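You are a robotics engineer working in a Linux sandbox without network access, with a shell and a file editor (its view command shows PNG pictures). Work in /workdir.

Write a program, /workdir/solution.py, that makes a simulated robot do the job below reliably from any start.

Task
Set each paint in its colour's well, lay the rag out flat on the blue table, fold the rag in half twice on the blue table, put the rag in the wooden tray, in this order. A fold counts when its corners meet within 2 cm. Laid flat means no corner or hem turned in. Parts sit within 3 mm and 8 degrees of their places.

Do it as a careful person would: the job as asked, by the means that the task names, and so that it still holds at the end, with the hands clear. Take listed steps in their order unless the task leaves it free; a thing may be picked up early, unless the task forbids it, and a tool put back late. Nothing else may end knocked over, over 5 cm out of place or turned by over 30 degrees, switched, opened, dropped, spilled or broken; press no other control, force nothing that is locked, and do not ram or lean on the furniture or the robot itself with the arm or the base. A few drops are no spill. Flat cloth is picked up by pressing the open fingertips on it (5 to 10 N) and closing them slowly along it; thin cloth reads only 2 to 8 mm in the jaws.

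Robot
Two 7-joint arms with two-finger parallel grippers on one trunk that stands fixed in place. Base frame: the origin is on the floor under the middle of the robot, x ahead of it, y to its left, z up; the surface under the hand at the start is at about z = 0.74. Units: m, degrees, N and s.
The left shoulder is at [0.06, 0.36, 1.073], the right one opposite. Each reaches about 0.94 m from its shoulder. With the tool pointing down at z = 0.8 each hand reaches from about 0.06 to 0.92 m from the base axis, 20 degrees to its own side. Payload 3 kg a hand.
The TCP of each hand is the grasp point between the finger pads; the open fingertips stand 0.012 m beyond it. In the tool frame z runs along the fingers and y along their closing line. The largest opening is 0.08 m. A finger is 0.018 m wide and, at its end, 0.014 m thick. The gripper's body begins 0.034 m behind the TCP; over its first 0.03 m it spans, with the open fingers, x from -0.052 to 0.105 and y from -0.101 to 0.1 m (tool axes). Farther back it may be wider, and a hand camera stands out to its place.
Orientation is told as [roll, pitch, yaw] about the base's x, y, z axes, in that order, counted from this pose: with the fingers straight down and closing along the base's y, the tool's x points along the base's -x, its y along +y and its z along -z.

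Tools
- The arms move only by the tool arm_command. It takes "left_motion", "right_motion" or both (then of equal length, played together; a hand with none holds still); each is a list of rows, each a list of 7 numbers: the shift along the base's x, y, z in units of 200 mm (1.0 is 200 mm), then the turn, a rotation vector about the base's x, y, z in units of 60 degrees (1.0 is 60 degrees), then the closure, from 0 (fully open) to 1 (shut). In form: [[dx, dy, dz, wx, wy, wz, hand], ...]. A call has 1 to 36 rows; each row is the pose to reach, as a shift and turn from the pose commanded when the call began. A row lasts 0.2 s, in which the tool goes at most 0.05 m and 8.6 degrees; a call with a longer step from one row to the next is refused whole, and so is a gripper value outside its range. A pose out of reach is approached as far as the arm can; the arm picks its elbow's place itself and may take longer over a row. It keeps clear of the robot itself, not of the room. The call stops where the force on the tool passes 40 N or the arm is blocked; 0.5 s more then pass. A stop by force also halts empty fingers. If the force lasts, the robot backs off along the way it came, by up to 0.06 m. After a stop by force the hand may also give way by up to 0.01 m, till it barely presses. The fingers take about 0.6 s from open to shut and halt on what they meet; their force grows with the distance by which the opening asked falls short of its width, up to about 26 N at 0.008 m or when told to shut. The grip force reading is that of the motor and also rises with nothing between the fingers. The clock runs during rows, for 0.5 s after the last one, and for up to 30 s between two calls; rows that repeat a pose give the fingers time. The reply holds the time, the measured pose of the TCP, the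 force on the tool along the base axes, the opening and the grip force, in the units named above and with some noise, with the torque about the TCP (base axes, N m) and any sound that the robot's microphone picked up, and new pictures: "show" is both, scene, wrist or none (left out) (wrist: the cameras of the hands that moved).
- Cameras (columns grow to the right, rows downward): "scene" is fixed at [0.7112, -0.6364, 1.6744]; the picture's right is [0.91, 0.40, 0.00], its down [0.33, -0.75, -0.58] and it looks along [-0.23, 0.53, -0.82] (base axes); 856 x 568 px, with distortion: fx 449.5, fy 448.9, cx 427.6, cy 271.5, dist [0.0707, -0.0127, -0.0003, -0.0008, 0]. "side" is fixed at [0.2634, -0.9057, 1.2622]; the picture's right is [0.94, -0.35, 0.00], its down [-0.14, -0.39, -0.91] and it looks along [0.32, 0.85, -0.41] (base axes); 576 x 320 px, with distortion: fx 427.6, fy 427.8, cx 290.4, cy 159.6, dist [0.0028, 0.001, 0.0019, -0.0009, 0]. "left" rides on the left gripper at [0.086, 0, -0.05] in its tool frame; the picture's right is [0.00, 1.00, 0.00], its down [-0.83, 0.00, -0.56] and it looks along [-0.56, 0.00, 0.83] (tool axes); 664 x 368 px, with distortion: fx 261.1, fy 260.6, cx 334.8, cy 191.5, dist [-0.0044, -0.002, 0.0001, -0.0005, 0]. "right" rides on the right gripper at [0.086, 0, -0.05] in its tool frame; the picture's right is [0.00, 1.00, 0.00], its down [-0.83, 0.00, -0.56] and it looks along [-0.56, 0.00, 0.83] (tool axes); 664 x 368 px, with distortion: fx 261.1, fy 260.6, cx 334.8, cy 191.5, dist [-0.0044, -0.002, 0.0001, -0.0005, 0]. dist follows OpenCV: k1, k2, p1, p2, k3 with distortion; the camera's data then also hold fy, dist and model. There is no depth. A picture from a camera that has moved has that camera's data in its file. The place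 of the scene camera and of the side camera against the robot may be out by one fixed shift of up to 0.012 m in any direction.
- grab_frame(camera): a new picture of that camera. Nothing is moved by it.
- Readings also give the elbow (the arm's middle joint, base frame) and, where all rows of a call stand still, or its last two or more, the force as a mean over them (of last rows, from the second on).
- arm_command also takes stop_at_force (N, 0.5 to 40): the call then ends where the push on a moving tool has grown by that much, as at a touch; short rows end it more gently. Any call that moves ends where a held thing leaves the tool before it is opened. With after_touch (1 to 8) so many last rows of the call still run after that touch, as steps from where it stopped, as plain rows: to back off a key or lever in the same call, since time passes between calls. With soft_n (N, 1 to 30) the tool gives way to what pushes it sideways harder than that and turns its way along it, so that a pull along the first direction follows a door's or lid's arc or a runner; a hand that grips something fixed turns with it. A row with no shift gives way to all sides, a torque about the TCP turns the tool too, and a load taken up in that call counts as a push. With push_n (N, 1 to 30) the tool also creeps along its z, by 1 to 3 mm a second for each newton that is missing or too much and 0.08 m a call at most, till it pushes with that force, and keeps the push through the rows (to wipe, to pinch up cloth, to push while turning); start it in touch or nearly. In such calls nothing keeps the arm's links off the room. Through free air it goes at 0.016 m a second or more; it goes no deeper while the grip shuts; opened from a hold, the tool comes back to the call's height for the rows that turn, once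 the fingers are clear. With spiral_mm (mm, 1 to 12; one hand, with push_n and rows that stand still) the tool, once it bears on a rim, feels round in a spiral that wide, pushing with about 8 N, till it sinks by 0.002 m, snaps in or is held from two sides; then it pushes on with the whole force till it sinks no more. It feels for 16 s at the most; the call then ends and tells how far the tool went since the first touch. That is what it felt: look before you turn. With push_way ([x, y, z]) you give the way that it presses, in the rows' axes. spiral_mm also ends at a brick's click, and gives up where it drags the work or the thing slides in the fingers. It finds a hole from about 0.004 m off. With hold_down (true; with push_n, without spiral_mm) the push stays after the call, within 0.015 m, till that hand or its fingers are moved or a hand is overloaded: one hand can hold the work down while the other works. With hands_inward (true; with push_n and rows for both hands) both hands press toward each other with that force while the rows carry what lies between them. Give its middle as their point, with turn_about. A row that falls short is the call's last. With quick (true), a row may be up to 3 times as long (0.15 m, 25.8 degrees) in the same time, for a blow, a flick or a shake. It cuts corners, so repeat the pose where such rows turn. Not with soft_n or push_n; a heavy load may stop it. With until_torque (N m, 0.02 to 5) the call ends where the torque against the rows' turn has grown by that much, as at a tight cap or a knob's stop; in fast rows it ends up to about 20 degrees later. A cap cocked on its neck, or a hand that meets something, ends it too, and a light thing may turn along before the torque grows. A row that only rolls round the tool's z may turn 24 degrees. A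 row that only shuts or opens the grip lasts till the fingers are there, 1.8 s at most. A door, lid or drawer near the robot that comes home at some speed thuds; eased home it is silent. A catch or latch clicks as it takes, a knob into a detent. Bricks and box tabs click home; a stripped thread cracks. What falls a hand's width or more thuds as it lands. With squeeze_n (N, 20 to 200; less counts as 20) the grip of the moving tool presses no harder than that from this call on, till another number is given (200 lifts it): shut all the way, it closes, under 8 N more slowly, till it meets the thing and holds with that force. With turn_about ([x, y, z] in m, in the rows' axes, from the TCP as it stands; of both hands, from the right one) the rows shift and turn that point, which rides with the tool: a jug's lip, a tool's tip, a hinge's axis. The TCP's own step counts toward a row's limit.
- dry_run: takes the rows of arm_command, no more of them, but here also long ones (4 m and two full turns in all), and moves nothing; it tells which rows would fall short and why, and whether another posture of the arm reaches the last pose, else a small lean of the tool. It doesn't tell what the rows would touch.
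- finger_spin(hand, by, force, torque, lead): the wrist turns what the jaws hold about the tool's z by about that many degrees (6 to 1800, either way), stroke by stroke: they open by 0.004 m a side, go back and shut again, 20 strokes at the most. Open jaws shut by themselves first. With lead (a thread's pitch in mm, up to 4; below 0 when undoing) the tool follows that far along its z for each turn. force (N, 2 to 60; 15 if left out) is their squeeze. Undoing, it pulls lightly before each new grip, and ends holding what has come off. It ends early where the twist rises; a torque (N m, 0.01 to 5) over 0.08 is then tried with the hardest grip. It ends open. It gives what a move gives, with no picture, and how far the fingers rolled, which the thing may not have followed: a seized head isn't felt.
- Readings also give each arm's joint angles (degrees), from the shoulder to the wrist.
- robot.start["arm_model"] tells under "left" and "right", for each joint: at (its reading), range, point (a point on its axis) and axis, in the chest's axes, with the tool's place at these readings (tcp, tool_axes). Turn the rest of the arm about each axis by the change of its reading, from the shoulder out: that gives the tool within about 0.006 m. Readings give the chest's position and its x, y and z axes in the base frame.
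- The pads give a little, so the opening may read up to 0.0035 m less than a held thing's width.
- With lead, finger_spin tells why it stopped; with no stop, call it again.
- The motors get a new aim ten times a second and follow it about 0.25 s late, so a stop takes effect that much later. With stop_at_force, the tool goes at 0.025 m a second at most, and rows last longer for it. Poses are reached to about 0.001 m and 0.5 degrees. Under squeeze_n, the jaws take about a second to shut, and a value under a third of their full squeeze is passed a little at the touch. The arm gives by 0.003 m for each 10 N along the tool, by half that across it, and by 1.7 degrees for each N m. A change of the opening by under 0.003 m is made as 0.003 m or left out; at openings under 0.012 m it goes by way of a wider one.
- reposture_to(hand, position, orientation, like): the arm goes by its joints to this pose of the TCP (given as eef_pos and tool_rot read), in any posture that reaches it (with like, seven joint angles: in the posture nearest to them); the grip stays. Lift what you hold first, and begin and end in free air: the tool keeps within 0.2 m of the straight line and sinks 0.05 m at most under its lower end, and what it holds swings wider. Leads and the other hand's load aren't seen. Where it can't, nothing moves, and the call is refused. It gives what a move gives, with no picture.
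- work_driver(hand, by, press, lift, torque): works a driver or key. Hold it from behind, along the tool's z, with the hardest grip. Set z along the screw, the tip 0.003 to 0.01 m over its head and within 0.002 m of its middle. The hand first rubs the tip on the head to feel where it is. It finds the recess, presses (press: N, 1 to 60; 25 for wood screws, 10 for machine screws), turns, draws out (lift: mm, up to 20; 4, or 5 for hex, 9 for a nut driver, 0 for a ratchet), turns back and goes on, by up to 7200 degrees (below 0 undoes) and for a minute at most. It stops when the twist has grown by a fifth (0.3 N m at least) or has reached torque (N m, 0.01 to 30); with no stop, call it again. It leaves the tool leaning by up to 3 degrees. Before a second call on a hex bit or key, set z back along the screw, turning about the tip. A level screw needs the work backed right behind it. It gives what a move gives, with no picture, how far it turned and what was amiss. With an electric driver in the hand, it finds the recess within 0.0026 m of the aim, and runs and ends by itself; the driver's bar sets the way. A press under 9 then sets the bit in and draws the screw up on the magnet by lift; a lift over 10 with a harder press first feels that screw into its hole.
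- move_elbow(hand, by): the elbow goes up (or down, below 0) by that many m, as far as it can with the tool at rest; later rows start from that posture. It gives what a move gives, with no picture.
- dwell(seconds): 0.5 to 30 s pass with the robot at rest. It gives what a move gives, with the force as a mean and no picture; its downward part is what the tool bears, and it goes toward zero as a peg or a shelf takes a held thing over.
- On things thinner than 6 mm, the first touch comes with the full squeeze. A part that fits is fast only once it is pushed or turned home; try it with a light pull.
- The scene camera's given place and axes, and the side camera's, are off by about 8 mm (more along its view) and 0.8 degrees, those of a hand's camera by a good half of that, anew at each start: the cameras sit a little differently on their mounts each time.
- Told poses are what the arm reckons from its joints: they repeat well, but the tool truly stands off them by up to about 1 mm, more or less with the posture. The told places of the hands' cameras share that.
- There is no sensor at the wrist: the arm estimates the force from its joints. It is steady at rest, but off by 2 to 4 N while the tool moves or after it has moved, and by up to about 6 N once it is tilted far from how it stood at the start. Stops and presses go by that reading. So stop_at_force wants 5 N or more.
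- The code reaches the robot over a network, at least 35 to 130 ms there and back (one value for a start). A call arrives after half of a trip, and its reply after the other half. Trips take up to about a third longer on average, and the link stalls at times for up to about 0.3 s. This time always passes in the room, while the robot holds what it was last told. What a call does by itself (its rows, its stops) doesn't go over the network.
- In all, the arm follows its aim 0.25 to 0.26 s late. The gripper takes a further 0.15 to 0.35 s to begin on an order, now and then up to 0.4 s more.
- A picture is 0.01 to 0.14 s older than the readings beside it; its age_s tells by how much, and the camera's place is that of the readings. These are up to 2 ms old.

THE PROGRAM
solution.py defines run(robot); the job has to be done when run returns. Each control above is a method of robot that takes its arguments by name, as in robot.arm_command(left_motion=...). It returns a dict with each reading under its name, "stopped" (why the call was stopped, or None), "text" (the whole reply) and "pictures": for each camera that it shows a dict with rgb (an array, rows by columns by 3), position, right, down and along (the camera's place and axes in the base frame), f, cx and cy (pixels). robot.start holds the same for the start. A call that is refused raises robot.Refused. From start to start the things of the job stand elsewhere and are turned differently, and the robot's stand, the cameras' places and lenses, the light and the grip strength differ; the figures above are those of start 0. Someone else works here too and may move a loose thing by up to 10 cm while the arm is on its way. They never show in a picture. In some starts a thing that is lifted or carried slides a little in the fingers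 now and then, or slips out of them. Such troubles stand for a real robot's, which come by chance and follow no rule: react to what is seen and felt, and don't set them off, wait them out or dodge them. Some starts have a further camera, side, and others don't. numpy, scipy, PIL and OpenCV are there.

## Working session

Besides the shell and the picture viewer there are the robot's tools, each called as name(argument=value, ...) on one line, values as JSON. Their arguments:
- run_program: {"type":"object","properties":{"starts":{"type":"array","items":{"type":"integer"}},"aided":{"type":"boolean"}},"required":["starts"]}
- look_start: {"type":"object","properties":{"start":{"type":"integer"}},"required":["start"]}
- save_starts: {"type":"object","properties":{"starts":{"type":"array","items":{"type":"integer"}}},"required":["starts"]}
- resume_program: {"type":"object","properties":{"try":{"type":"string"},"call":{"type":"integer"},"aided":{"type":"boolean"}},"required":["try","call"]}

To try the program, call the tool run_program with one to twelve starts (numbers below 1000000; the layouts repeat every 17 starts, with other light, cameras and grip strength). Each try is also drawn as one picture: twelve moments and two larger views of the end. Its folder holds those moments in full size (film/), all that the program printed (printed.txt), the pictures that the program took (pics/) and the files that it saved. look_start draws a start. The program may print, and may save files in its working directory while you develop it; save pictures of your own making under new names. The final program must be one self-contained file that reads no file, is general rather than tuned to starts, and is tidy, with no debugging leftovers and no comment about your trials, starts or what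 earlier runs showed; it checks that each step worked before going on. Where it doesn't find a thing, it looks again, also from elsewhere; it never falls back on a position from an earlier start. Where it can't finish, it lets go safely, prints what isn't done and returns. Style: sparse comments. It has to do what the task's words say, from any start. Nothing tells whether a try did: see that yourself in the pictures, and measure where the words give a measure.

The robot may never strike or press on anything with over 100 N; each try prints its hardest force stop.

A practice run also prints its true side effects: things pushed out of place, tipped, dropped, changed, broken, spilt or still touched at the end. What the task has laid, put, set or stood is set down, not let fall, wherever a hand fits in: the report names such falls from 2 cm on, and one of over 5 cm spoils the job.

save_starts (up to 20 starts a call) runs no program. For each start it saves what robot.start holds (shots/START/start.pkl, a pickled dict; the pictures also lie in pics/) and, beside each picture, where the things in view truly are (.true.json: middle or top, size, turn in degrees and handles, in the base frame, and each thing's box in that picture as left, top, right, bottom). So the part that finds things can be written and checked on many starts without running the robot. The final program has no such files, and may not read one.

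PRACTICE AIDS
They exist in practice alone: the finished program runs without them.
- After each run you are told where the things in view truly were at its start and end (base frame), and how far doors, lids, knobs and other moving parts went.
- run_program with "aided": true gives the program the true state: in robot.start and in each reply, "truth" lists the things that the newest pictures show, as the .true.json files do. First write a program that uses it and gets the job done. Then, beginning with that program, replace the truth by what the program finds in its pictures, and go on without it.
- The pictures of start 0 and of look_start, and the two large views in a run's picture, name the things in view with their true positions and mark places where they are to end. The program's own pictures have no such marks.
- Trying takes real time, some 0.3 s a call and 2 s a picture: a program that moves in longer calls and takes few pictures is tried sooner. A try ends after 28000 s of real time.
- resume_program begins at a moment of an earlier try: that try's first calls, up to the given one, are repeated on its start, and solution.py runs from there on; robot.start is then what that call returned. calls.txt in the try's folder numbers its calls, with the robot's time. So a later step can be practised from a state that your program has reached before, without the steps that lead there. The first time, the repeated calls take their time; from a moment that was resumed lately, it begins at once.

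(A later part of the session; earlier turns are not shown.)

```bash
cd /workdir; cat src/core.py src/main.py
```

```text
"""Sets the paints in their wells, lays the rag flat, folds it twice and puts it in the wooden tray."""
import itertools

import cv2
import numpy as np
from scipy.optimize import least_squares
from scipy.spatial.transform import Rotation

cv2.setNumThreads(1)

HANDS = ('left', 'right')
SIDE = {'left': 1, 'right': -1}
OTHER = {'left': 'right', 'right': 'left'}
SHOULDER = {'left': np.array([0.06, 0.36, 1.073]), 'right': np.array([0.06, -0.36, 1.073])}
CAMERA_MOUNT = np.array([0.086, 0.0, -0.05])
CAMERA_PITCH = 34.0
SIGHT = np.array([-0.47, 0.0, 0.88])
TABLE_Z = 0.74
OPEN = 0.08
FINGERTIP = 0.012
FINGER_HULL = [(x, y, z) for x in (-0.012, 0.012) for y, z in ((-0.002, 0.014), (0.018, 0.014), (0.034, -0.05), (-0.002, -0.05))]
FULL_STRETCH = 0.703
ASIDE = np.array([0.45, 0.42])
ORDINARY_POSTURE = [-5, -15, 0, 145, 0, 50, -60]


class Trouble(Exception):
    """A step can't be done."""


def way(angle):
    return np.array([np.cos(np.radians(angle)), np.sin(np.radians(angle))])


def frame(angle):
    return np.array([way(angle), way(angle + 90)])


def bearing(v):
    return float(np.degrees(np.arctan2(v[1], v[0])))


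def unit(v):
    return v / max(np.linalg.norm(v), 1e-9)


def wrap(angle, period=360.0):
    return (angle + period / 2) % period - period / 2


def at(xy, z):
    return np.array([xy[0], xy[1], z])


def facing(yaw, pitch=0.0, roll=0.0):
    """Tool axes. The fingers close across the yaw; the camera is on the side opposite to it."""
    return Rotation.from_euler('xyz', [roll, pitch, yaw], degrees=True).as_matrix() @ np.diag([-1.0, 1.0, -1.0])


def tipped(axes, toward, angle):
    """The axes with the fingers swung toward a bearing."""
    return Rotation.from_rotvec(at(way(toward - 90), 0) * angle, degrees=True).as_matrix() @ axes


def stretch(hand, point, axes):
    """Distance from the shoulder to the wrist."""
    z = axes[:, 2]
    d = point - 0.207 * z - SHOULDER[hand]
    return np.linalg.norm(d - 0.088 * unit(d - (d @ z) * z))


def within_reach(hand, point, axes):
    """The axes, swung outward no more than the reach demands."""
    out = bearing(point - SHOULDER[hand])
    leaning = axes
    for angle in np.arange(0.5, 45, 0.5):
        if stretch(hand, point, leaning) < FULL_STRETCH:
            break
        leaning = tipped(axes, out, angle)
    return leaning


def free_yaw(hand, point):
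    """The yaw at the middle of the wrist's range."""
    return bearing(point[:2] - SHOULDER[hand][:2]) + (45 if hand == 'right' else -45)


def yaw_margin(hand, point, yaw):
    """Degrees left to the wrist's stop."""
    return 164 - abs(wrap(yaw - free_yaw(hand, point)))


def angle_between(a, b):
    return np.degrees(np.arccos(np.clip((np.trace(a @ b.T) - 1) / 2, -1, 1)))


def between(hand, start, goal, count):
    """Poses on the way to a goal, turning the way round that the wrist can go."""
    def numbers(point, axes, opening):
        roll, pitch, yaw = Rotation.from_matrix(axes @ facing(0)).as_euler('xyz', degrees=True)
        middle = free_yaw(hand, point)
        return np.r_[point, middle + wrap(yaw - middle), pitch, roll, opening]
    a, b = numbers(*start), numbers(*goal)
    steps = [a + (b - a) * (i + 1) / count for i in range(count)]
    return [(s[:3], within_reach(hand, s[:3], facing(*s[3:6])), s[6]) for s in steps]


class Rig:
    """The two arms, moved through way points (position, axes, opening); None keeps a value."""

    def __init__(self, robot):
        self.robot = robot
        self.reply = robot.start
        self.opening = {h: OPEN for h in HANDS}
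        self.camera_error = {h: np.zeros(6) for h in HANDS}

    def place(self, hand):
        return np.array(self.reply[hand + '_eef_pos'], float)

    def axes(self, hand):
        roll, pitch, yaw = self.reply[hand + '_tool_rot']
        return facing(yaw, pitch, roll)

    def gap(self, hand):
        return self.reply[hand + '_finger_gap']

    def rows(self, paths, step, count):
        now = {h: (self.place(h), self.axes(h), self.opening[h]) for h in paths}
        rows = {h: [] for h in paths}
        for points in zip(*paths.values()):
            goal = {h: [old if new is None else new for new, old in zip(point, now[h])] for h, point in zip(paths, points)}
            n = max([count] + [int(np.ceil(np.linalg.norm(goal[h][0] - now[h][0]) / step)) for h in paths])
            for _ in range(8):
                part = {h: between(h, now[h], goal[h], n) for h in paths}
                turn = max(angle_between(a[1], b[1]) for h in paths for a, b in zip([now[h]] + part[h], part[h]))
                if turn < 8.3:
                    break
                n = max(n + 1, int(n * min(turn / 8.3, 2)))
            for h in paths:
                rows[h] += part[h]
                now[h] = part[h][-1]
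        return rows

    def motion(self, hand, poses):
        here, axes = self.place(hand), self.axes(hand)
        return [np.r_[(p - here) / 0.2, Rotation.from_matrix(a @ axes.T).as_rotvec(degrees=True) / 60,
                      np.clip(1 - opening / OPEN, 0, 1)].tolist() for p, a, opening in poses]

    def move(self, step=0.045, count=1, rest=0, **options):
        """Returns whether all rows ran."""
        paths = {h: options.pop(h) for h in HANDS if h in options}
        rows = self.rows({h: p if isinstance(p, list) else [p] for h, p in paths.items()}, step, count)
        rows = {h: r + r[-1:] * rest for h, r in rows.items()}
        total = len(next(iter(rows.values())))
        size = int(np.ceil(total / np.ceil(total / 36)))
        for first in range(0, total, size):
            motion = {h + '_motion': self.motion(h, r[first:first + size]) for h, r in rows.items()}
            self.opening.update({h: r[first:first + size][-1][2] for h, r in rows.items()})
            self.reply = self.robot.arm_command(**motion, **options)
            if self.reply['stopped'] or 'out of reach' in self.reply['text']:
                return False
        return True

    def shift(self, hands, by, opening=None, **options):
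        return self.move(**{h: (self.place(h) + by, None, opening) for h in hands}, **options)

    def grip(self, hands, opening, **options):
        return self.move(**{h: (None, None, opening) for h in hands}, **options)

    def raise_elbow(self, hand):
        try:
            self.reply = self.robot.move_elbow(hand=hand, by=0.2)
        except self.robot.Refused:
            pass

    def reposture(self, hand, point, axes, like):
        turn = Rotation.from_matrix(axes @ facing(0)).as_euler('xyz', degrees=True)
        try:
            self.reply = self.robot.reposture_to(hand=hand, position=point.tolist(), orientation=turn.tolist(), like=like)
        except self.robot.Refused:
            log('REFUSED reposture', hand)
            return False
        return not self.reply['stopped']

    def view(self, hand):
        view = View(self.robot.grab_frame(camera=hand)['pictures'][hand], self.camera_error[hand])
        for side in (1, -1):
            finger = [(x, side * (self.gap(hand) / 2 + y), z) for x, y, z in FINGER_HULL]
            view.hide(self.place(hand) + finger @ self.axes(hand).T)
        return view

    def look(self, hand, spot, height, yaw, forward=0.0, opening=OPEN):
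        """A picture of a spot on the table; the camera looks down and some degrees forward."""
        spot = np.asarray(spot)
        for lean in range(45):
            axes = tipped(facing(yaw, CAMERA_PITCH - forward), bearing(spot - SHOULDER[hand][:2]), lean)
            sight = axes @ SIGHT
            point = at(spot, TABLE_Z) + sight * height / sight[2] - axes @ CAMERA_MOUNT
            if stretch(hand, point, axes) < FULL_STRETCH:
                break
        self.travel(hand, point, axes, opening)
        return self.view(hand)

    def travel(self, hand, point, axes, opening=None, over=0.84):
        """To a pose, keeping above a height on the way; an arm that runs into a joint's end is unwound."""
        here = self.place(hand)
        path = [(point, axes, opening)]
        if here[2] < over - 0.005:
            path.insert(0, (at(here, over), None, None))
        if point[2] < over - 0.005:
            path.insert(-1, (at(point, over), axes, opening))
        if not self.move(**{hand: path}, rest=1) and not self.reply['stopped']:
            self.reposture(hand, at(point, max(point[2], 0.9)), axes, ORDINARY_POSTURE)
            self.move(**{hand: (point, axes, opening)}, rest=1)

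    def stand_aside(self, hand):
        """Parks a hand above its own side of the table, in the ordinary posture."""
        point, axes = at(ASIDE * [1, SIDE[hand]], 1.0), facing(-60 * SIDE[hand])
        if np.linalg.norm(self.place(hand) - point) > 0.02:
            self.travel(hand, point, axes)
        if np.abs(np.subtract(self.reply[hand + '_joint angles'], ORDINARY_POSTURE)).max() > 40:
            self.reposture(hand, point, axes, ORDINARY_POSTURE)

    def holds(self, hands):
        return all(self.gap(hand) > self.opening[hand] + 0.001 for hand in hands)

    def clear_away(self):
        """Sets down what the hands hold, opens them and takes them up in the ordinary posture."""
        for hand in HANDS:
            if self.holds([hand]) and self.place(hand)[2] > 0.79:
                self.move(**{hand: (at(self.place(hand), 0.76), None, None)}, stop_at_force=6)
        for hand in HANDS:
            self.grip([hand], min(max(self.gap(hand) + 0.014, 0.04), OPEN), rest=2)
        # One arm may bar the other's way up until it has gone aside.
        for hand in 2 * HANDS:
            if self.place(hand)[2] > 0.89 or self.move(**{hand: (at(self.place(hand), 0.9), None, None)}, step=0.025):
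                self.reposture(hand, at(ASIDE * [1, SIDE[hand]], 1.0), facing(-60 * SIDE[hand]), ORDINARY_POSTURE)


STEPS = ('set the paints in their wells', 'lay the rag flat', 'fold the rag twice', 'put the rag in the wooden tray')


def attempt(rig, work):
    try:
        work()
    except (Trouble, rig.robot.Refused) as trouble:
        print('Stopped:', trouble)
        log('TROUBLE', trouble)
        rig.clear_away()
        return False
    return True


def run(robot):
    rig, done = Rig(robot), []
    painter, folder = Painter(rig), Folder(rig)
    rig.stand_aside('right')
    if attempt(rig, painter.set_all):
        done.append(STEPS[0])
        attempt(rig, lambda: folder.fold_and_stow(painter.palette, done))
    if folder.tray and folder.tray.home and not attempt(rig, lambda: folder.tray.slide(*folder.tray.home)):
        print("Not done: the wooden tray isn't back in its place")
    for hand in HANDS:
        rig.stand_aside(hand)
    missing = [step for step in STEPS if step not in done]
    print('Not done: ' + ', '.join(missing) if missing else 'Done')
```

```bash
cd /workdir; sed -n 1,420p src/cloth.py
```

```text
RIM_GRIP = (0.116, 0.766)
TRAY_SPOTS = np.array([[0.58, -0.1], [0.58, -0.4], [0.75, -0.2], [0.45, -0.2], [0.58, 0.1]])
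RAG_SPOTS = np.array([[0.58, 0.1], [0.72, 0.15], [0.45, 0.1], [0.58, -0.15], [0.58, 0.35]])
LEANING_REACH = 0.845
GRIP_SPOT = np.array([0.008, 0.756])
CRAMPED_EDGE = 0.28
CORNER_OVERHANG = 0.031
LEFT_INSETS = (0.035, 0.06, 0.045)
SCOOP_POSTURE = [30, 15, 15, 130, -140, 25, 70]
SCOOP_SWINGS = (42, 38, 34, 30, 27, 24, 22, 20, 19, 18, 17, 15)


def closing(side, angle=0.0, pitch=0.0, swing=0.0):
    """Axes that close along a bearing, with the camera on its 'left' or 'right' side."""
    return tipped(facing(angle - 90 * SIDE[side], pitch), angle, swing)


def by_tip(tip, axes, opening=None):
    return tip - FINGERTIP * axes[:, 2], axes, opening


def upright_reach(hand, spot):
    return stretch(hand, at(spot, 0.75), closing(hand)) < FULL_STRETCH - 0.004


def nearer_hand(spot):
    return 'left' if spot[1] > 0 else 'right'


def beyond_reach(spot):
    """How far a spot lies past what either hand can touch when it leans."""
    return max(np.linalg.norm(spot - SHOULDER[nearer_hand(spot)][:2]) - LEANING_REACH, 0)


class Tray:
    """The wooden tray, slid by its rim with the right hand; angle is the bearing of that rim."""

    def __init__(self, rig):
        self.rig = rig
        self.middle = TRAY_SPOTS[0]
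        self.angle = -90.0
        self.home = None
        self.find()

    def find(self):
        self.rig.stand_aside('left')
        for spot in [self.middle, *TRAY_SPOTS]:
            for _ in range(2):
                view = self.rig.look('right', spot, 0.4, 0)
                found = Plan(view, RIM_Z).tray()
                if not found:
                    break
                self.middle = found[0]
                self.angle += wrap(found[1] - self.angle, 90)
                if np.linalg.norm(self.middle - spot) < 0.08:
                    return view
                spot = self.middle
        raise Trouble("the wooden tray wasn't found")

    def hand_pose(self, middle, angle, rise=0.0):
        return at(middle + RIM_GRIP[0] * way(angle), RIM_GRIP[1] + rise), facing(angle + 90), None

    def slide(self, goal, angle):
        rig = self.rig
        for _ in range(5):
            self.find()
            self.home = self.home or (self.middle, self.angle)
            if np.linalg.norm(self.middle - goal) < 0.02 and abs(self.angle - angle) < 8:
                return
            rig.travel('right', *self.hand_pose(self.middle, self.angle, 0.034)[:2], 0.04)
            if rig.move(right=self.hand_pose(self.middle, self.angle), stop_at_force=8):
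                rig.grip(['right'], 0, rest=2, squeeze_n=60)
                if rig.gap('right') > 0.001:
                    rig.move(right=self.hand_pose(goal, angle, 0.001), step=0.025, rest=1)
                    self.middle, self.angle = goal, angle
            rig.grip(['right'], 0.035, rest=1)
            rig.shift(['right'], [0, 0, 0.08])
        raise Trouble("the wooden tray couldn't be slid")


class Folder:
    """Lays the rag flat, folds it twice and puts it in the tray.

    Hems are slid over the table's near edge, where the fingers can take all layers by their faces.
    """

    def __init__(self, rig):
        self.rig = rig
        self.palette = self.tray = self.rag = self.edge = self.end = self.lane = self.overhang = None
        self.shaken = False

    def make_room(self):
        """Finds the table's near edge and a lane to work in, and slides the tray to the table's right end."""
        rig = self.rig
        self.tray = Tray(rig)
        self.end = end = self.table_limit('right', 1, [(self.tray.middle[0], y) for y in (-0.42, -0.65, -0.2)], 0.4)
        rig.stand_aside('right')
        self.lane = max(min(np.clip(0, end + 0.48, end + 0.58), self.palette.border()[:, 1].min() - 0.2), end + 0.46)
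        self.edge = self.table_limit('left', 0, [(x, self.lane) for x in (0.42, 0.28, 0.6)], 0.4)
        self.edge = self.table_limit('left', 0, [(self.edge + d, self.lane) for d in (0, 0.04)], 0.2)
        log('N table', I(self.edge), 'lane', I(self.lane), 'end', I(end))
        # Close to the robot's body the fingers come in steeply, and a drooping hem would buckle on them.
        self.overhang = 0.016 if self.edge < CRAMPED_EDGE else 0.023
        x = self.edge + 0.42 if self.edge < CRAMPED_EDGE else max(self.edge + 0.21, 0.5)
        self.tray.slide(np.array([x, end + 0.14]), -90.0)

    def table_limit(self, hand, axis, spots, height):
        for spot in spots:
            limit = Plan(self.rig.look(hand, np.array(spot), height, 0), TABLE_Z).table_limit(axis)
            if limit is not None and abs(limit - spot[axis]) < 0.7 * height:
                return limit
        raise Trouble("the table's edge wasn't found")

    def look(self, spot=None, height=0.46):
        """The outline of the part of the rag that lies on the table."""
        for spot in [self.rag.middle if spot is None else spot, *RAG_SPOTS]:
            for _ in range(3):
                hand = 'left' if spot[1] > self.lane - 0.25 else 'right'
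                self.rig.stand_aside(OTHER[hand])
                plan = Plan(self.rig.look(hand, spot, height, 0), RAG_Z)
                mask = plan.rag([self.palette.border()])
                if not mask.any():
                    break
                self.rag = plan.outline(mask)
                if self.rag:
                    return self.rag
                spot, height = plan.grid[mask].mean(0) + [0.02, 0], min(height + 0.06, 0.56)
        raise Trouble("the rag wasn't found")

    def touch(self, hand, point, axes):
        """Lowers the fingertips until they feel the table."""
        for _ in range(3):
            self.rig.move(**{hand: (point - [0, 0, 0.008], axes, None)}, stop_at_force=6)
            if self.rig.place(hand)[2] < point[2] + 0.009 + 0.02 * np.linalg.norm(axes[:2, 2]):
                return
        raise Trouble('the fingertips met something above the table')

    def stand(self, left, right, opening, push, angle=0.0):
        """Sets the fingertips of both hands on the cloth."""
        rig, poses = self.rig, {}
        for hand, spot in zip(HANDS, (left, right)):
            out = 0.006 * unit(spot - SHOULDER[hand][:2])
            poses[hand] = by_tip(at(spot, 0.741), within_reach(hand, at(spot + out, 0.745), closing(hand, angle)))[:2]
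            if rig.place(hand)[2] < 0.84:
                rig.move(**{hand: (at(rig.place(hand), 0.86), None, None)})
        rig.move(**{h: (at(p[:2] + 0.03 * SIDE[h] * way(angle + 90), 0.86), a, opening) for h, (p, a) in poses.items()})
        for hand in HANDS:
            rig.raise_elbow(hand)
        rig.move(**{h: [(at(p, z), a, opening) for z in (0.81, 0.775)] for h, (p, a) in poses.items()}, rest=1)
        for hand in HANDS:
            self.touch(hand, *poses[hand])
        rig.shift(HANDS, [1e-5, 0, 0], rest=1, push_n=push)

    def drag(self, starts, ends):
        """Slides two spots of the cloth along the table under shut fingertips."""
        rig = self.rig
        self.stand(*starts, 0.0, 4)
        goals = {h: (rig.place(h) + at(b - a, 0), None, None) for h, a, b in zip(HANDS, starts, ends)}
        rig.move(**goals, step=0.015, count=4, rest=2, push_n=4)
        rig.shift(HANDS, [0, 0, 0.06], step=0.02)

    def push(self, start, end, axes, opening, turn=0.0, hand='right', spread=0.0):
        """Slides, turns or spreads the cloth under the fingertips of one hand."""
        rig = self.rig
        rig.stand_aside(OTHER[hand])
        point = by_tip(at(start, 0.741), axes)[0]
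        rig.travel(hand, at(point, 0.785), axes, opening)
        self.touch(hand, point, axes)
        turned = Rotation.from_euler('z', turn, degrees=True).as_matrix() @ axes
        goal = rig.place(hand) + at(end - start, -0.0005)
        rig.move(**{hand: (goal, turned, opening + spread)}, step=0.012, count=3, rest=1, push_n=4, push_way=[0, 0, -1])
        rig.shift([hand], [0, 0, 0.06], step=0.02)

    def pull(self, start, end):
        """Draws one spot of the cloth along with the nearer hand."""
        def farther(hand):
            return max((p - SHOULDER[hand][:2] for p in (start, end)), key=np.linalg.norm)
        hand = min(HANDS, key=lambda h: np.linalg.norm(farther(h)))
        out = farther(hand)
        spot = SHOULDER[hand][:2] + out + 0.012 * unit(out)
        self.push(start, end, within_reach(hand, at(spot, 0.745), facing(bearing(out) - 60 * SIDE[hand])), 0.0, 0, hand)

    def draw_on_table(self):
        """Draws the rag off the near edge and into the lane."""
        rag = self.look(self.rag.middle if self.rag else RAG_SPOTS[0])
        for _ in range(3):
            shift = np.array([0.08 * (rag.points[:, 0].min() < self.edge + 0.004), max(self.lane - 0.05 - rag.middle[1], 0)])
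            if shift.max() < 0.07:
                return
            self.pull(rag.middle, rag.middle + shift)
            rag = self.look(rag.middle + shift)

    def draw_near(self):
        """Brings the far corners within reach of the upright hands."""
        for _ in range(6):
            for hand, toward, inset in (('right', -110, (-0.03, 0.02)), ('left', 180, (-0.07, -0.025))):
                corner = self.rag.corner(45 * SIDE[hand])
                grip = corner - [0.018, 0.012 * SIDE[hand]]
                far = next((d for d in np.arange(0, 0.25, 0.005) if upright_reach(hand, grip + d * way(toward))), 0.25)
                if far:
                    spot = min(np.linspace(corner + inset, self.rag.middle, 10), key=beyond_reach)
                    shift = (far + 0.015) * way(toward)
                    self.pull(spot, spot + np.maximum(shift, [self.edge + 0.07 - self.rag.middle[0], -1]))
                    self.look()
                    break
            else:
                return
        raise Trouble("the rag couldn't be brought within reach")

    def let_go(self):
        """Opens the hands and lifts them clear."""
        self.rig.grip(HANDS, 0.044, count=2, rest=1)
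        self.rig.shift(HANDS, [0, 0, 0.07], step=0.02)

    def carry_hem(self, stations, **options):
        """Moves both hands through (middle, bearing, width, height)."""
        return self.rig.move(**{h: [(at(middle + SIDE[h] * width / 2 * way(angle + 90), z), closing(h, angle), None)
                                    for middle, angle, width, z in stations] for h in HANDS}, **options)

    def shake_out(self):
        """Hangs the rag up by its far corners and lays it down from the near hem on."""
        rig = self.rig
        left, right = self.rag.corner(45), self.rag.corner(-45)
        angle = bearing(left - right) - 90
        left, right = left + [-0.018, -0.012] @ frame(angle), right + [-0.018, 0.012] @ frame(angle)
        self.stand(left, right, 0.044, 7, angle)
        rig.shift(HANDS, [1e-5, 0, 0], 0.013, count=6, push_n=7)
        rig.grip(HANDS, 0, rest=2, push_n=7, squeeze_n=26)
        if rig.holds(HANDS):
            hem = np.array([max(np.clip(self.edge + 0.08, 0.4, 0.535), self.edge + 0.035), self.lane])
            width = RAG_SIZE - 0.026
            start = np.r_[(left + right) / 2, angle, np.linalg.norm(left - right)]
            stations = []
            for share, back, z in ((0, 0.005, 0.79), (0.1, 0.05, 0.92), (0.4, 0.06, 1.052), (1, 0, 1.072)):
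                now = start + share * (np.r_[hem - [0.03, 0], 0, width] - start)
                stations.append((now[:2] - back * way(now[2]), now[2], now[3], z))
            self.carry_hem(stations, step=0.03, rest=3)
            self.carry_hem([(hem + [x, 0], 0, width, z) for x, z in (
                (-0.02, 1.052), (0.06, 0.952), (0.2, 0.83), (0.26, 0.78), (0.295, 0.759))], step=0.025, rest=1)
            self.rag.middle, self.shaken = hem + [RAG_SIZE / 2, 0], True
        self.let_go()

    def drag_hem(self, x, inset):
        """Draws the near hem straight and square to a line."""
        near = self.rag.corners()[:2]
        half = min(np.linalg.norm(near[0] - near[1]) + 0.008, RAG_SIZE - 0.001) / 2
        insets = np.array([[inset, -0.018], [inset, 0.018]])
        y = self.rag.corners()[:, 1].mean()
        self.drag(near + insets, [[x, y + half], [x, y - half]] + insets)
        self.rag.middle = np.array([x + RAG_SIZE / 2, y])

    def smooth(self, corners, diagonal):
        """Draws two opposite corners apart."""
        ends = self.rag.corners()[corners]
        apart = np.outer([1, -1], unit(ends[0] - ends[1]))
        gain = np.clip(diagonal - np.linalg.norm(ends[0] - ends[1]), 0.004, 0.04)
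        self.drag(ends - 0.02 * apart, ends + (gain / 2 - 0.02) * apart)

    def flaw(self):
        """A spot just inside a turned-in corner or a tuck in a hem, and the bearing out from it."""
        for out in self.rag.heading(0) + np.array([45, -45, 135, -135]):
            width, spot = self.rag.tip(out)
            if width > 0.021:
                return spot - (0.018 + width / 2) * way(out), out
        depth, spot, angle = self.rag.dent()
        out = self.rag.heading(angle) + 90 * np.sign((spot - self.rag.middle) @ way(angle + 90))
        return (spot - 0.025 * way(out), out) if depth > 0.0035 else None

    def iron(self):
        """Sweeps flaws out with one fingertip while the other, a little lower, pins the cloth."""
        for _ in range(3):
            flaw = self.flaw()
            log('N flaw', flaw)
            if not flaw:
                return
            start, out = flaw
            end, hand = start + 0.031 * way(out), nearer_hand(start)
            axes = within_reach(hand, at(end + 0.01 * unit(end), 0.745), tipped(closing(hand, wrap(out, 180)), out, 2))
            self.push(start, end, axes, 0.0, 0, hand, 0.056)
            self.look()

    def lies_flat(self, slack):
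        """Whether the outline is a full square, with no corner or hem missing."""
        corners = self.rag.corners()
        sides = np.roll(corners, -1, 0) - corners
        lengths = np.linalg.norm(sides, axis=1)
        inside = [(self.rag.points - c) @ way(bearing(side) + 90) for c, side in zip(corners, sides)]
        return (np.abs(lengths - RAG_SIZE).max() < slack and np.min(inside, 0).max() < slack
                and self.rag.area > RAG_SIZE * (RAG_SIZE - slack))

    def lay_flat(self):
        self.draw_on_table()
        for attempt in range(6):
            if not self.shaken or attempt == 2 or not self.lies_flat(0.04):
                self.draw_near()
                self.shake_out()
                self.draw_on_table()
            if self.lies_flat(0.04):
                self.drag_hem(max(self.rag.corners()[:2, 0].mean() - 0.05, self.edge + 0.018), 0.03)
                for corners, diagonal in (([3, 1], 0.456), ([0, 2], 0.448)):
                    self.look()
                    self.smooth(corners, diagonal)
                self.look()
                self.iron()
                if self.lies_flat(0.014):
                    return
        raise Trouble("the rag doesn't lie flat")

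    def in_reach(self, poses):
        motion = {h + '_motion': self.rig.motion(h, [p[h] for p in poses]) for h in poses[0]}
        return 'short' not in self.rig.robot.dry_run(**motion)['text']

    def follow(self, poses, **options):
        return self.rig.move(**{h: [p[h] for p in poses] for h in poses[0]}, **options)

    def scoop(self, spots, overhangs, thickness, pitch=0.0, angle=0.0):
        """Takes the overhanging cloth by its faces, at spots on the table's edge; angle points into the table."""
        rig = self.rig

        def pose(hand, x, z, opening, swing, apart=0.0):
            """Places the lower fingertip; x counts from the table's edge and z from its top."""
            x, z = (x, z) + opening / 2 * way(swing)
            return by_tip(at(spots[hand] + [x, SIDE[hand] * apart] @ frame(angle), TABLE_Z + z),
                          closing('left' if angle else hand, angle, pitch, swing), opening)

        def stroke(hand, low):
            depth, high = min(0.032, 0.078 * np.sin(np.radians(low)) - thickness), min(45, low + 12)
            outside = -overhangs[hand] - 0.012
            near, under = np.minimum(-0.007, (depth + np.array([-0.01, 0.005])) * np.tan(np.radians(low)) - overhangs[hand])
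            last = max(0.001, 0.019 - overhangs[hand])
            return [pose(hand, *station) for station in (
                (outside, 0.04, 0.078, low), (outside, -depth, 0.078, low), (near, -depth, 0.078, low),
                (under, -0.005, 0.055, 0.7 * low + 0.3 * high), (0.7 * under + 0.3 * last, 0.006, 0.035, 0.3 * low + 0.7 * high),
                (last, 0.009 + 0.0004 * (45 - high), 0.02, high))]
        inside = 0.05 if angle else 0.57 - self.edge
        ready = {h: pose(h, inside, 0.14, 0.066, 45, 0.05) for h in spots}
        for hand in HANDS:
            rig.stand_aside(hand)
        self.follow([{h: pose(h, inside, 0.16, 0.066, 0, 0.05) for h in spots}])
        if not all(rig.reposture(h, *ready[h][:2], ORDINARY_POSTURE if angle else SCOOP_POSTURE) for h in spots):
            rig.clear_away()
            return False
        # The nearer the edge is to the robot's body, the less the fingers can swing and the shallower they reach.
        for low in SCOOP_SWINGS:
            path = [dict(zip(spots, step)) for step in zip(*(stroke(h, low) for h in spots))]
            if self.in_reach([{h: (p - [0, 0, 0.003], a, o) for h, (p, a, o) in step.items()} for step in path]):
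                break
        else:
            raise Trouble("the hands can't get under the table's edge")
        log('N low', low, I(list(overhangs.values())))
        if self.follow(path[:1]) and self.follow(path[1:3], step=0.018, rest=1) and self.follow(path[3:], count=2, rest=1):
            rig.grip(spots, 0, rest=1, squeeze_n=26)
            if rig.holds(spots):
                return True
            self.follow(path[:2:-1], count=2)
        self.follow([path[1], path[0], ready], step=0.02)
        rig.clear_away()
        return False

    def far_corner(self, hand, view, near):
        """Where a close view shows the far corner on a hand's side."""
        plan = Plan(view, RAG_Z)
        points = plan.grid[opened(plan.pale, 5) & (np.abs(plan.grid - near).max(-1) < 0.03)]
        return extreme(points, 45 * SIDE[hand]) if len(points) > 200 else near

    def align_cameras(self):
        """Makes the right camera agree with the left one on the far right corner."""
        rig, corner = self.rig, self.rag.corner(-45)
        rig.stand_aside('left')
        view = rig.look('right', corner - [0.06, 0], 0.14, 90, 10)
        off = corner - self.far_corner('right', view, corner)
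        log('N align', I(off))
        if np.linalg.norm(off) < 0.015:
            rig.camera_error['right'][:3] += view.axes.T @ at(off, 0)

    def turn_over(self, overhangs, allowance, pitch, swing):
        """Lays the held hem on the far one; each hand with an overhang watches the far corner on its side."""
        rig = self.rig
        near = {h: self.rag.corner(135 * SIDE[h]) for h in overhangs}
        far = {h: self.rag.corner(45 * SIDE[h]) for h in overhangs}
        tips = {h: rig.place(h) + FINGERTIP * rig.axes(h)[:, 2] for h in HANDS}
        grips = {h: tip[1] for h, tip in tips.items()}
        # A grip that ended higher or farther out has less of the hem in the jaws.
        held = {h: overhangs[h] + (tips[h][::2] - [self.edge, 0] - GRIP_SPOT) @ [1, -1] for h in overhangs}
        # A far hem that is out of reach is towed nearer by the held one.
        tow = np.clip(far['right'][0] - max(0.69, self.edge + 0.205), 0, 0.12)
        far = {h: corner - [0.8 * tow, 0] for h, corner in far.items()}

        def carry(xs, y, stations, step=0.02):
            poses = [{h: by_tip([xs.get(h, xs['right']) + x, grips[h] + y, TABLE_Z + z], closing(h, 0, pitch, lean))
                      for h in HANDS} for x, z, lean in stations]
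            return self.follow(poses, step=step, rest=1) and rig.holds(HANDS)

        def target():
            return {h: far[h][0] - held[h] + allowance[0] for h in far}, allowance[1] + np.mean([far[h][1] - near[h][1] for h in far])
        if (carry({'right': self.edge}, 0, ((0.012 - 0.4 * tow, 0.052, 40), (0.06 - tow, 0.105, 22)))
                and carry(*target(), ((-0.176, 0.115, 10), (-0.116, 0.12, 0), (-0.061, 0.088, -18), (-0.034, 0.06, -swing)))):
            far = {h: self.far_corner(h, rig.view(h), corner) for h, corner in far.items()}
            log('N far', [I(c - [self.edge, 0]) for c in far.values()], I(list(overhangs.values())))
            self.rag.middle = far['right'] + [-0.08, (grips['left'] - grips['right']) / 2 + 0.02]
            if carry(*target(), ((-0.01, 0.036, -swing),), 0.012):
                rig.grip(HANDS, 0.04, count=2, rest=1)
                rig.shift(HANDS, [0.018, 0, 0.005], step=0.01)
                rig.shift(HANDS, [0, 0, 0.07], step=0.02)
                return True
        carry({'right': self.edge}, 0, ((0.06, 0.105, 22), (0.005, 0.025, 30)))
        rig.clear_away()
        return False

    def measures(self, width, length):
        """Whether the outline has the size of the folded rag; the folds' bulges add to it."""
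        excess = np.sort(self.rag.size(self.rag.heading(0))) - [width, length]
        return excess.min() > -0.02 and excess.max() < 0.028

    def overhangs(self, lengths):
        """How far each side of the cloth hangs over the near edge, told from its far corner."""
        return self.edge - (self.rag.corners()[[3, 2], 0] - lengths)
```

```bash
cd /workdir; sed -n 420,540p src/cloth.py; cat src/table.py
```

```text
    def first_fold(self, left_inset):
        lengths = np.subtract(*self.rag.corners()[[[3, 2], [0, 1]], 0])
        self.drag_hem(self.edge - self.overhang, 0.05)
        for _ in range(3):
            corners, overhangs = self.look().corners(), self.overhangs(lengths)
            if np.abs(overhangs - self.overhang).max() < 0.35 * self.overhang:
                break
            spots = corners[:2] + [[0.05, -0.018], [0.05, 0.018]]
            self.drag(spots, spots + np.outer(np.clip(overhangs - self.overhang, -0.03, 0.03), [1, 0]))
        else:
            return False
        self.align_cameras()
        spots = {'left': (self.edge, corners[0, 1] - left_inset), 'right': (self.edge, corners[1, 1] + 0.013)}
        overhangs = dict(zip(HANDS, overhangs))
        if not (self.scoop(spots, overhangs, 0.005) and self.turn_over(overhangs, (0.001, 0.0005), 0, 30)):
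            return False
        self.look()
        return self.measures(RAG_SIZE / 2, RAG_SIZE)

    def second_fold(self):
        """Turns the strip end on, with its hems to the right, and folds it like the whole rag."""
        angle, middle = self.rag.heading(90), np.array([max(self.edge + 0.19, 0.5), self.lane])
        for _ in range(3):
            self.push(self.rag.middle, middle, facing(angle - 90), OPEN, -angle)
            angle = self.look(middle).heading(0)
            if not self.measures(RAG_SIZE / 2, RAG_SIZE):
                break
            corners = self.rag.corners(angle)
            lengths, end = np.linalg.norm(corners[[3, 2]] - corners[:2], axis=1), corners[:2].mean(0)
            if SQUARE and self.edge < CRAMPED_EDGE:
                angle = bearing(corners[0] - corners[1]) - 90
            elif self.edge < CRAMPED_EDGE:
                self.overhang = 0.018
            self.push(end + 0.06 * way(angle), np.array([self.edge - self.overhang + 0.06, end[1]]), facing(angle), OPEN, -angle)
            y = self.look([self.edge + 0.14, end[1]]).corner(-135)[1]
            left, right = self.overhangs(lengths)
            spots = {'left': (self.edge, y + 0.135), 'right': (self.edge, y + 0.015)}
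            if (abs(right - self.overhang) < 0.012
                    and self.scoop(spots, {'left': 0.7 * left + 0.3 * right, 'right': right}, 0.006, -12)
                    and self.turn_over({'right': right}, (0, -0.005), -12, 24)):
                self.look(height=0.32)
                return self.measures(RAG_SIZE / 2, RAG_SIZE / 2)
            angle = self.look().heading(0)
        return False

    def pick_brink(self):
        """A spot on the table's edge where the fingers can reach deep, and the bearing from it into the table."""
        if self.edge >= CRAMPED_EDGE:
            return np.array([self.edge, self.lane - 0.05]), 0.0
        self.rig.stand_aside('left')
        x = self.edge + 0.14
        return np.array([x, self.table_limit('right', 1, [(x, self.end + d) for d in (0, 0.04)], 0.2)]), 90.0

    def take_square(self, brink, inward):
        """Turns the loose corners to a spot on the table's edge and takes them there."""
        angle, middle = self.rag.heading(90) + 45, brink + 0.15 * way(inward)
        for _ in range(3):
            self.push(self.rag.middle, middle, facing(angle), 0.07, inward - angle)
            angle = self.look(middle, 0.32).heading(inward + 45) - 45
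            if not self.measures(RAG_SIZE / 2, RAG_SIZE / 2):
                break
            spot = self.rag.corner(angle + 180) + 0.072 * way(angle)
            self.push(spot, brink + (0.072 - CORNER_OVERHANG) * way(inward), facing(angle), 0.06, inward - angle)
            self.tray.find()
            inside, along = frame(inward) @ (self.look(brink + 0.08 * way(inward), 0.32).points - brink).T
            along = along[inside < 0.004]
            if len(along) and self.scoop({'right': brink + (along.min() + along.max()) / 2 * way(inward + 90)},
                                         {'right': CORNER_OVERHANG - 0.004}, 0.009, 0, inward):
                return True
            angle = self.look().heading(inward + 45) - 45
        return False

    def lay_in_tray(self, inward):
        """Hangs the folded rag from its corner and lays it along the tray's diagonal."""
        rig, angle, side = self.rig, 135 + self.tray.angle, 'left' if inward else 'right'
        grip = rig.place('right')[:2]

        def carry(poses, step, rest=1):
            return rig.move(right=poses, step=step, rest=rest) and rig.holds(['right'])

        def over_tray(*stations):
            return [(at(self.tray.middle + x * way(angle), z), closing(side, angle, 0, lean), None) for x, z, lean in stations]
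        lift = [(at(grip + x * way(inward), z), closing(side, inward, 0, lean), None)
                for x, z, lean in ((0.005, 0.815, 45), (0.04, 0.915, 22), (0.12, 1.025, 0))]
        if carry(lift, 0.02) and carry(over_tray((0.11, 1.005, 0)), 0.025, 2):
            rig.raise_elbow('right')
            carry(over_tray((0.11, 0.957, 5), (0.04, 0.921, 20), (-0.03, 0.855, 27), (-0.08, 0.792, 27)), 0.015)
            rig.grip(['right'], 0.04, count=2, rest=1)
            rig.shift(['right'], at(-0.018 * way(angle), 0.006), step=0.01)
            rig.shift(['right'], [0, 0, 0.08], step=0.02)
            return True
        rig.clear_away()
        return False

    def in_tray(self):
        plan = Plan(self.tray.find(), 0.748)
        self.rag = plan.outline(plan.rag())
        return bool(self.rag and self.measures(RAG_SIZE / 2, RAG_SIZE / 2)
                    and np.abs((self.rag.points - self.tray.middle) @ frame(self.tray.angle).T).max() < TRAY_SIZE / 2)

    def fold_and_stow(self, palette, done):
        """Begins again from the flat rag when a fold fails; done lists the steps that hold."""
        self.palette = palette
        self.make_room()
        for left_inset in LEFT_INSETS:
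            del done[1:]
            self.lay_flat()
            done.append(STEPS[1])
            if self.first_fold(left_inset) and self.second_fold():
                done.append(STEPS[2])
                brink, inward = self.pick_brink()
                if self.take_square(brink, inward) and self.lay_in_tray(inward):
                    break
        else:
            raise Trouble("the rag didn't come through the folds and the carrying")
        if not self.in_tray():
            raise Trouble("the rag doesn't lie folded inside the tray")
        done.append(STEPS[3])


RAG_SIZE = 0.32
RAG_Z = 0.742
TRAY_SIZE = 0.24
RIM_Z = 0.77
CELL = 0.001


def disc(size):
    return cv2.getStructuringElement(cv2.MORPH_ELLIPSE, (size, size))


def opened(mask, size):
    return cv2.morphologyEx(mask.astype(np.uint8), cv2.MORPH_OPEN, disc(size)) > 0


def grown(mask, size):
    return cv2.dilate(mask.astype(np.uint8), disc(size)) > 0


def main_part(mask, marks=None):
    """The connected part of a mask that holds the most marks."""
    labels = cv2.connectedComponents(mask.astype(np.uint8), connectivity=4)[1]
    votes = np.bincount(labels[mask if marks is None else mask & marks], minlength=1)
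    return mask & (labels == votes.argmax()) & (votes.max() > 150)


def large_parts(mask, area):
    _, labels, stats, _ = cv2.connectedComponentsWithStats(mask.astype(np.uint8))
    return mask & (stats[:, cv2.CC_STAT_AREA] * CELL ** 2 > area)[labels]


def extreme(points, toward):
    """The tip of a corner; blur has taken a little off it."""
    reach = points @ way(toward)
    return points[reach > reach.max() - 0.0007].mean(0) + 0.001 * way(toward)


class Outline:
    """The border of a region on the table."""

    def __init__(self, points):
        self.points = points
        moments = cv2.moments(points.astype(np.float32) * 1000)
        self.area = moments['m00'] * 1e-6
        self.middle = np.array([moments['m10'], moments['m01']]) / moments['m00'] / 1000

    def corner(self, toward):
        return extreme(self.points, toward)

    def corners(self, angle=0.0):
        """Near left, near right, far right and far left, looking along a bearing."""
        return np.array([self.corner(angle + turn) for turn in (135, -135, -45, 45)])

    def heading(self, near):
        """The bearing of the sides, the one nearest to a given one."""
        return near + wrap(cv2.minAreaRect(self.points.astype(np.float32))[2] - near, 90)

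    def size(self, angle):
        return np.ptp(self.points @ frame(angle).T, axis=0)

    def tip(self, toward):
        """The width and place of the last millimetres of a corner."""
        reach = self.points @ way(toward)
        last, more = (self.points[reach > reach.max() - depth] @ way(toward + 90) for depth in (0.004, 0.01))
        return np.ptp(last), np.array([reach.max() - 0.002, (more.min() + more.max()) / 2]) @ frame(toward)

    def dent(self, span=12):
        """The depth and place of the border's sharpest dent, and the border's bearing there."""
        before, after = np.roll(self.points, span, 0), np.roll(self.points, -span, 0)
        normals = (after - before) @ frame(90) / np.linalg.norm(after - before, axis=1, keepdims=True).clip(CELL)
        depths = ((self.points - before) * normals).sum(1) * np.sign(((self.middle - before) * normals).sum(1))
        i = depths.argmax()
        return depths[i], self.points[i], bearing(after[i] - before[i])


class Plan:
    """A picture as seen from above, with its colours taken against the blue of the table."""

    def __init__(self, view, z):
        hue, saturation, _ = hue_saturation(view.rgb)
        bluish = view.rgb[(np.abs(hue - 212) < 22) & (saturation > 0.08) & (view.clear > 0)]
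        self.grid = make_grid(view.ground(view.centre, z), (0.4, 0.55), CELL)
        rgb, inside = view.plan(self.grid, z, view.rgb.astype(np.float32))
        self.seen = inside & (view.plan(self.grid, z, view.clear * 255)[0] > 250)
        red, green, self.blue = np.moveaxis(rgb / (np.median(bluish, 0) if len(bluish) else 255), -1, 0)
        coolness, greenness = self.blue / (red + 1e-3), green / (red + 1e-3)
        warm = (coolness < 0.8) | (rgb[..., 0] > 248)
        self.table = large_parts(opened(self.seen & ~warm & (coolness > 0.88) & (self.blue > 0.3), 5), 0.008)
        top = np.zeros(self.seen.shape, np.uint8)
        if self.table.any():
            cv2.fillConvexPoly(top, cv2.convexHull(cv2.findNonZero(self.table.astype(np.uint8))), 1)
        things = self.seen & warm & (top > 0) & (red > 0.5)
        self.wood = opened(things & (coolness < 0.52) & (greenness > 0.56), 9)
        self.stripes = things & (greenness > 1.45 * coolness) & (greenness < 0.5) & (red > 0.8)
        self.pale = things & (red > 0.75)

    def outline(self, mask):
        """None unless the region is wholly in view."""
        if not mask.any() or (grown(mask, 7) & ~self.seen).any():
            return None
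        border = max(cv2.findContours(mask.astype(np.uint8), cv2.RETR_EXTERNAL, cv2.CHAIN_APPROX_NONE)[0], key=len)
        return Outline(self.grid[border[:, 0, 1], border[:, 0, 0]])

    def rag(self, others=()):
        """Where the striped cloth lies, apart from wood and from the outlines of other things."""
        cloth = (self.pale & ~grown(self.wood, 3)).astype(np.uint8)
        for points in others:
            cv2.fillConvexPoly(cloth, np.round((points - self.grid[0, 0]) / CELL).astype(np.int32)[:, ::-1].copy(), 0)
        return (cloth > 0) & grown(main_part(large_parts(opened(cloth, 9), 0.004), self.stripes), 7)

    def tray(self):
        """The tray's middle and the bearing of a side."""
        points = self.grid[main_part(grown(self.wood, 15)) & self.wood]
        if len(points) < 4000:
            return None
        middle, size, angle = cv2.minAreaRect(points.astype(np.float32))
        return (np.array(middle), angle) if np.abs(np.array(size) - TRAY_SIZE).max() < 0.016 else None

    def table_limit(self, axis):
        """The least x or y of the table top, if that edge is in view."""
        table, seen, blue = (np.moveaxis(a, axis, 0) for a in (self.table, self.seen, self.blue))
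        lines = np.flatnonzero(table.any(0))
        first = table[:, lines].argmax(0)
        good = (first > 12) & (first < len(table) - 12) & seen[first - 12, lines]
        if good.sum() < 100:
            return None
        row = int(np.percentile(first[good], 30))
        lines = lines[good & (np.abs(first - row) < 6)]
        rise = np.maximum(np.diff(np.median(blue[row - 8:row + 9, lines], 1)), 0) ** 2
        return self.grid[0, 0, axis] + CELL * (row - 7.5 + (rise @ np.arange(16) / rise.sum() if rise.any() else 7.5))
```

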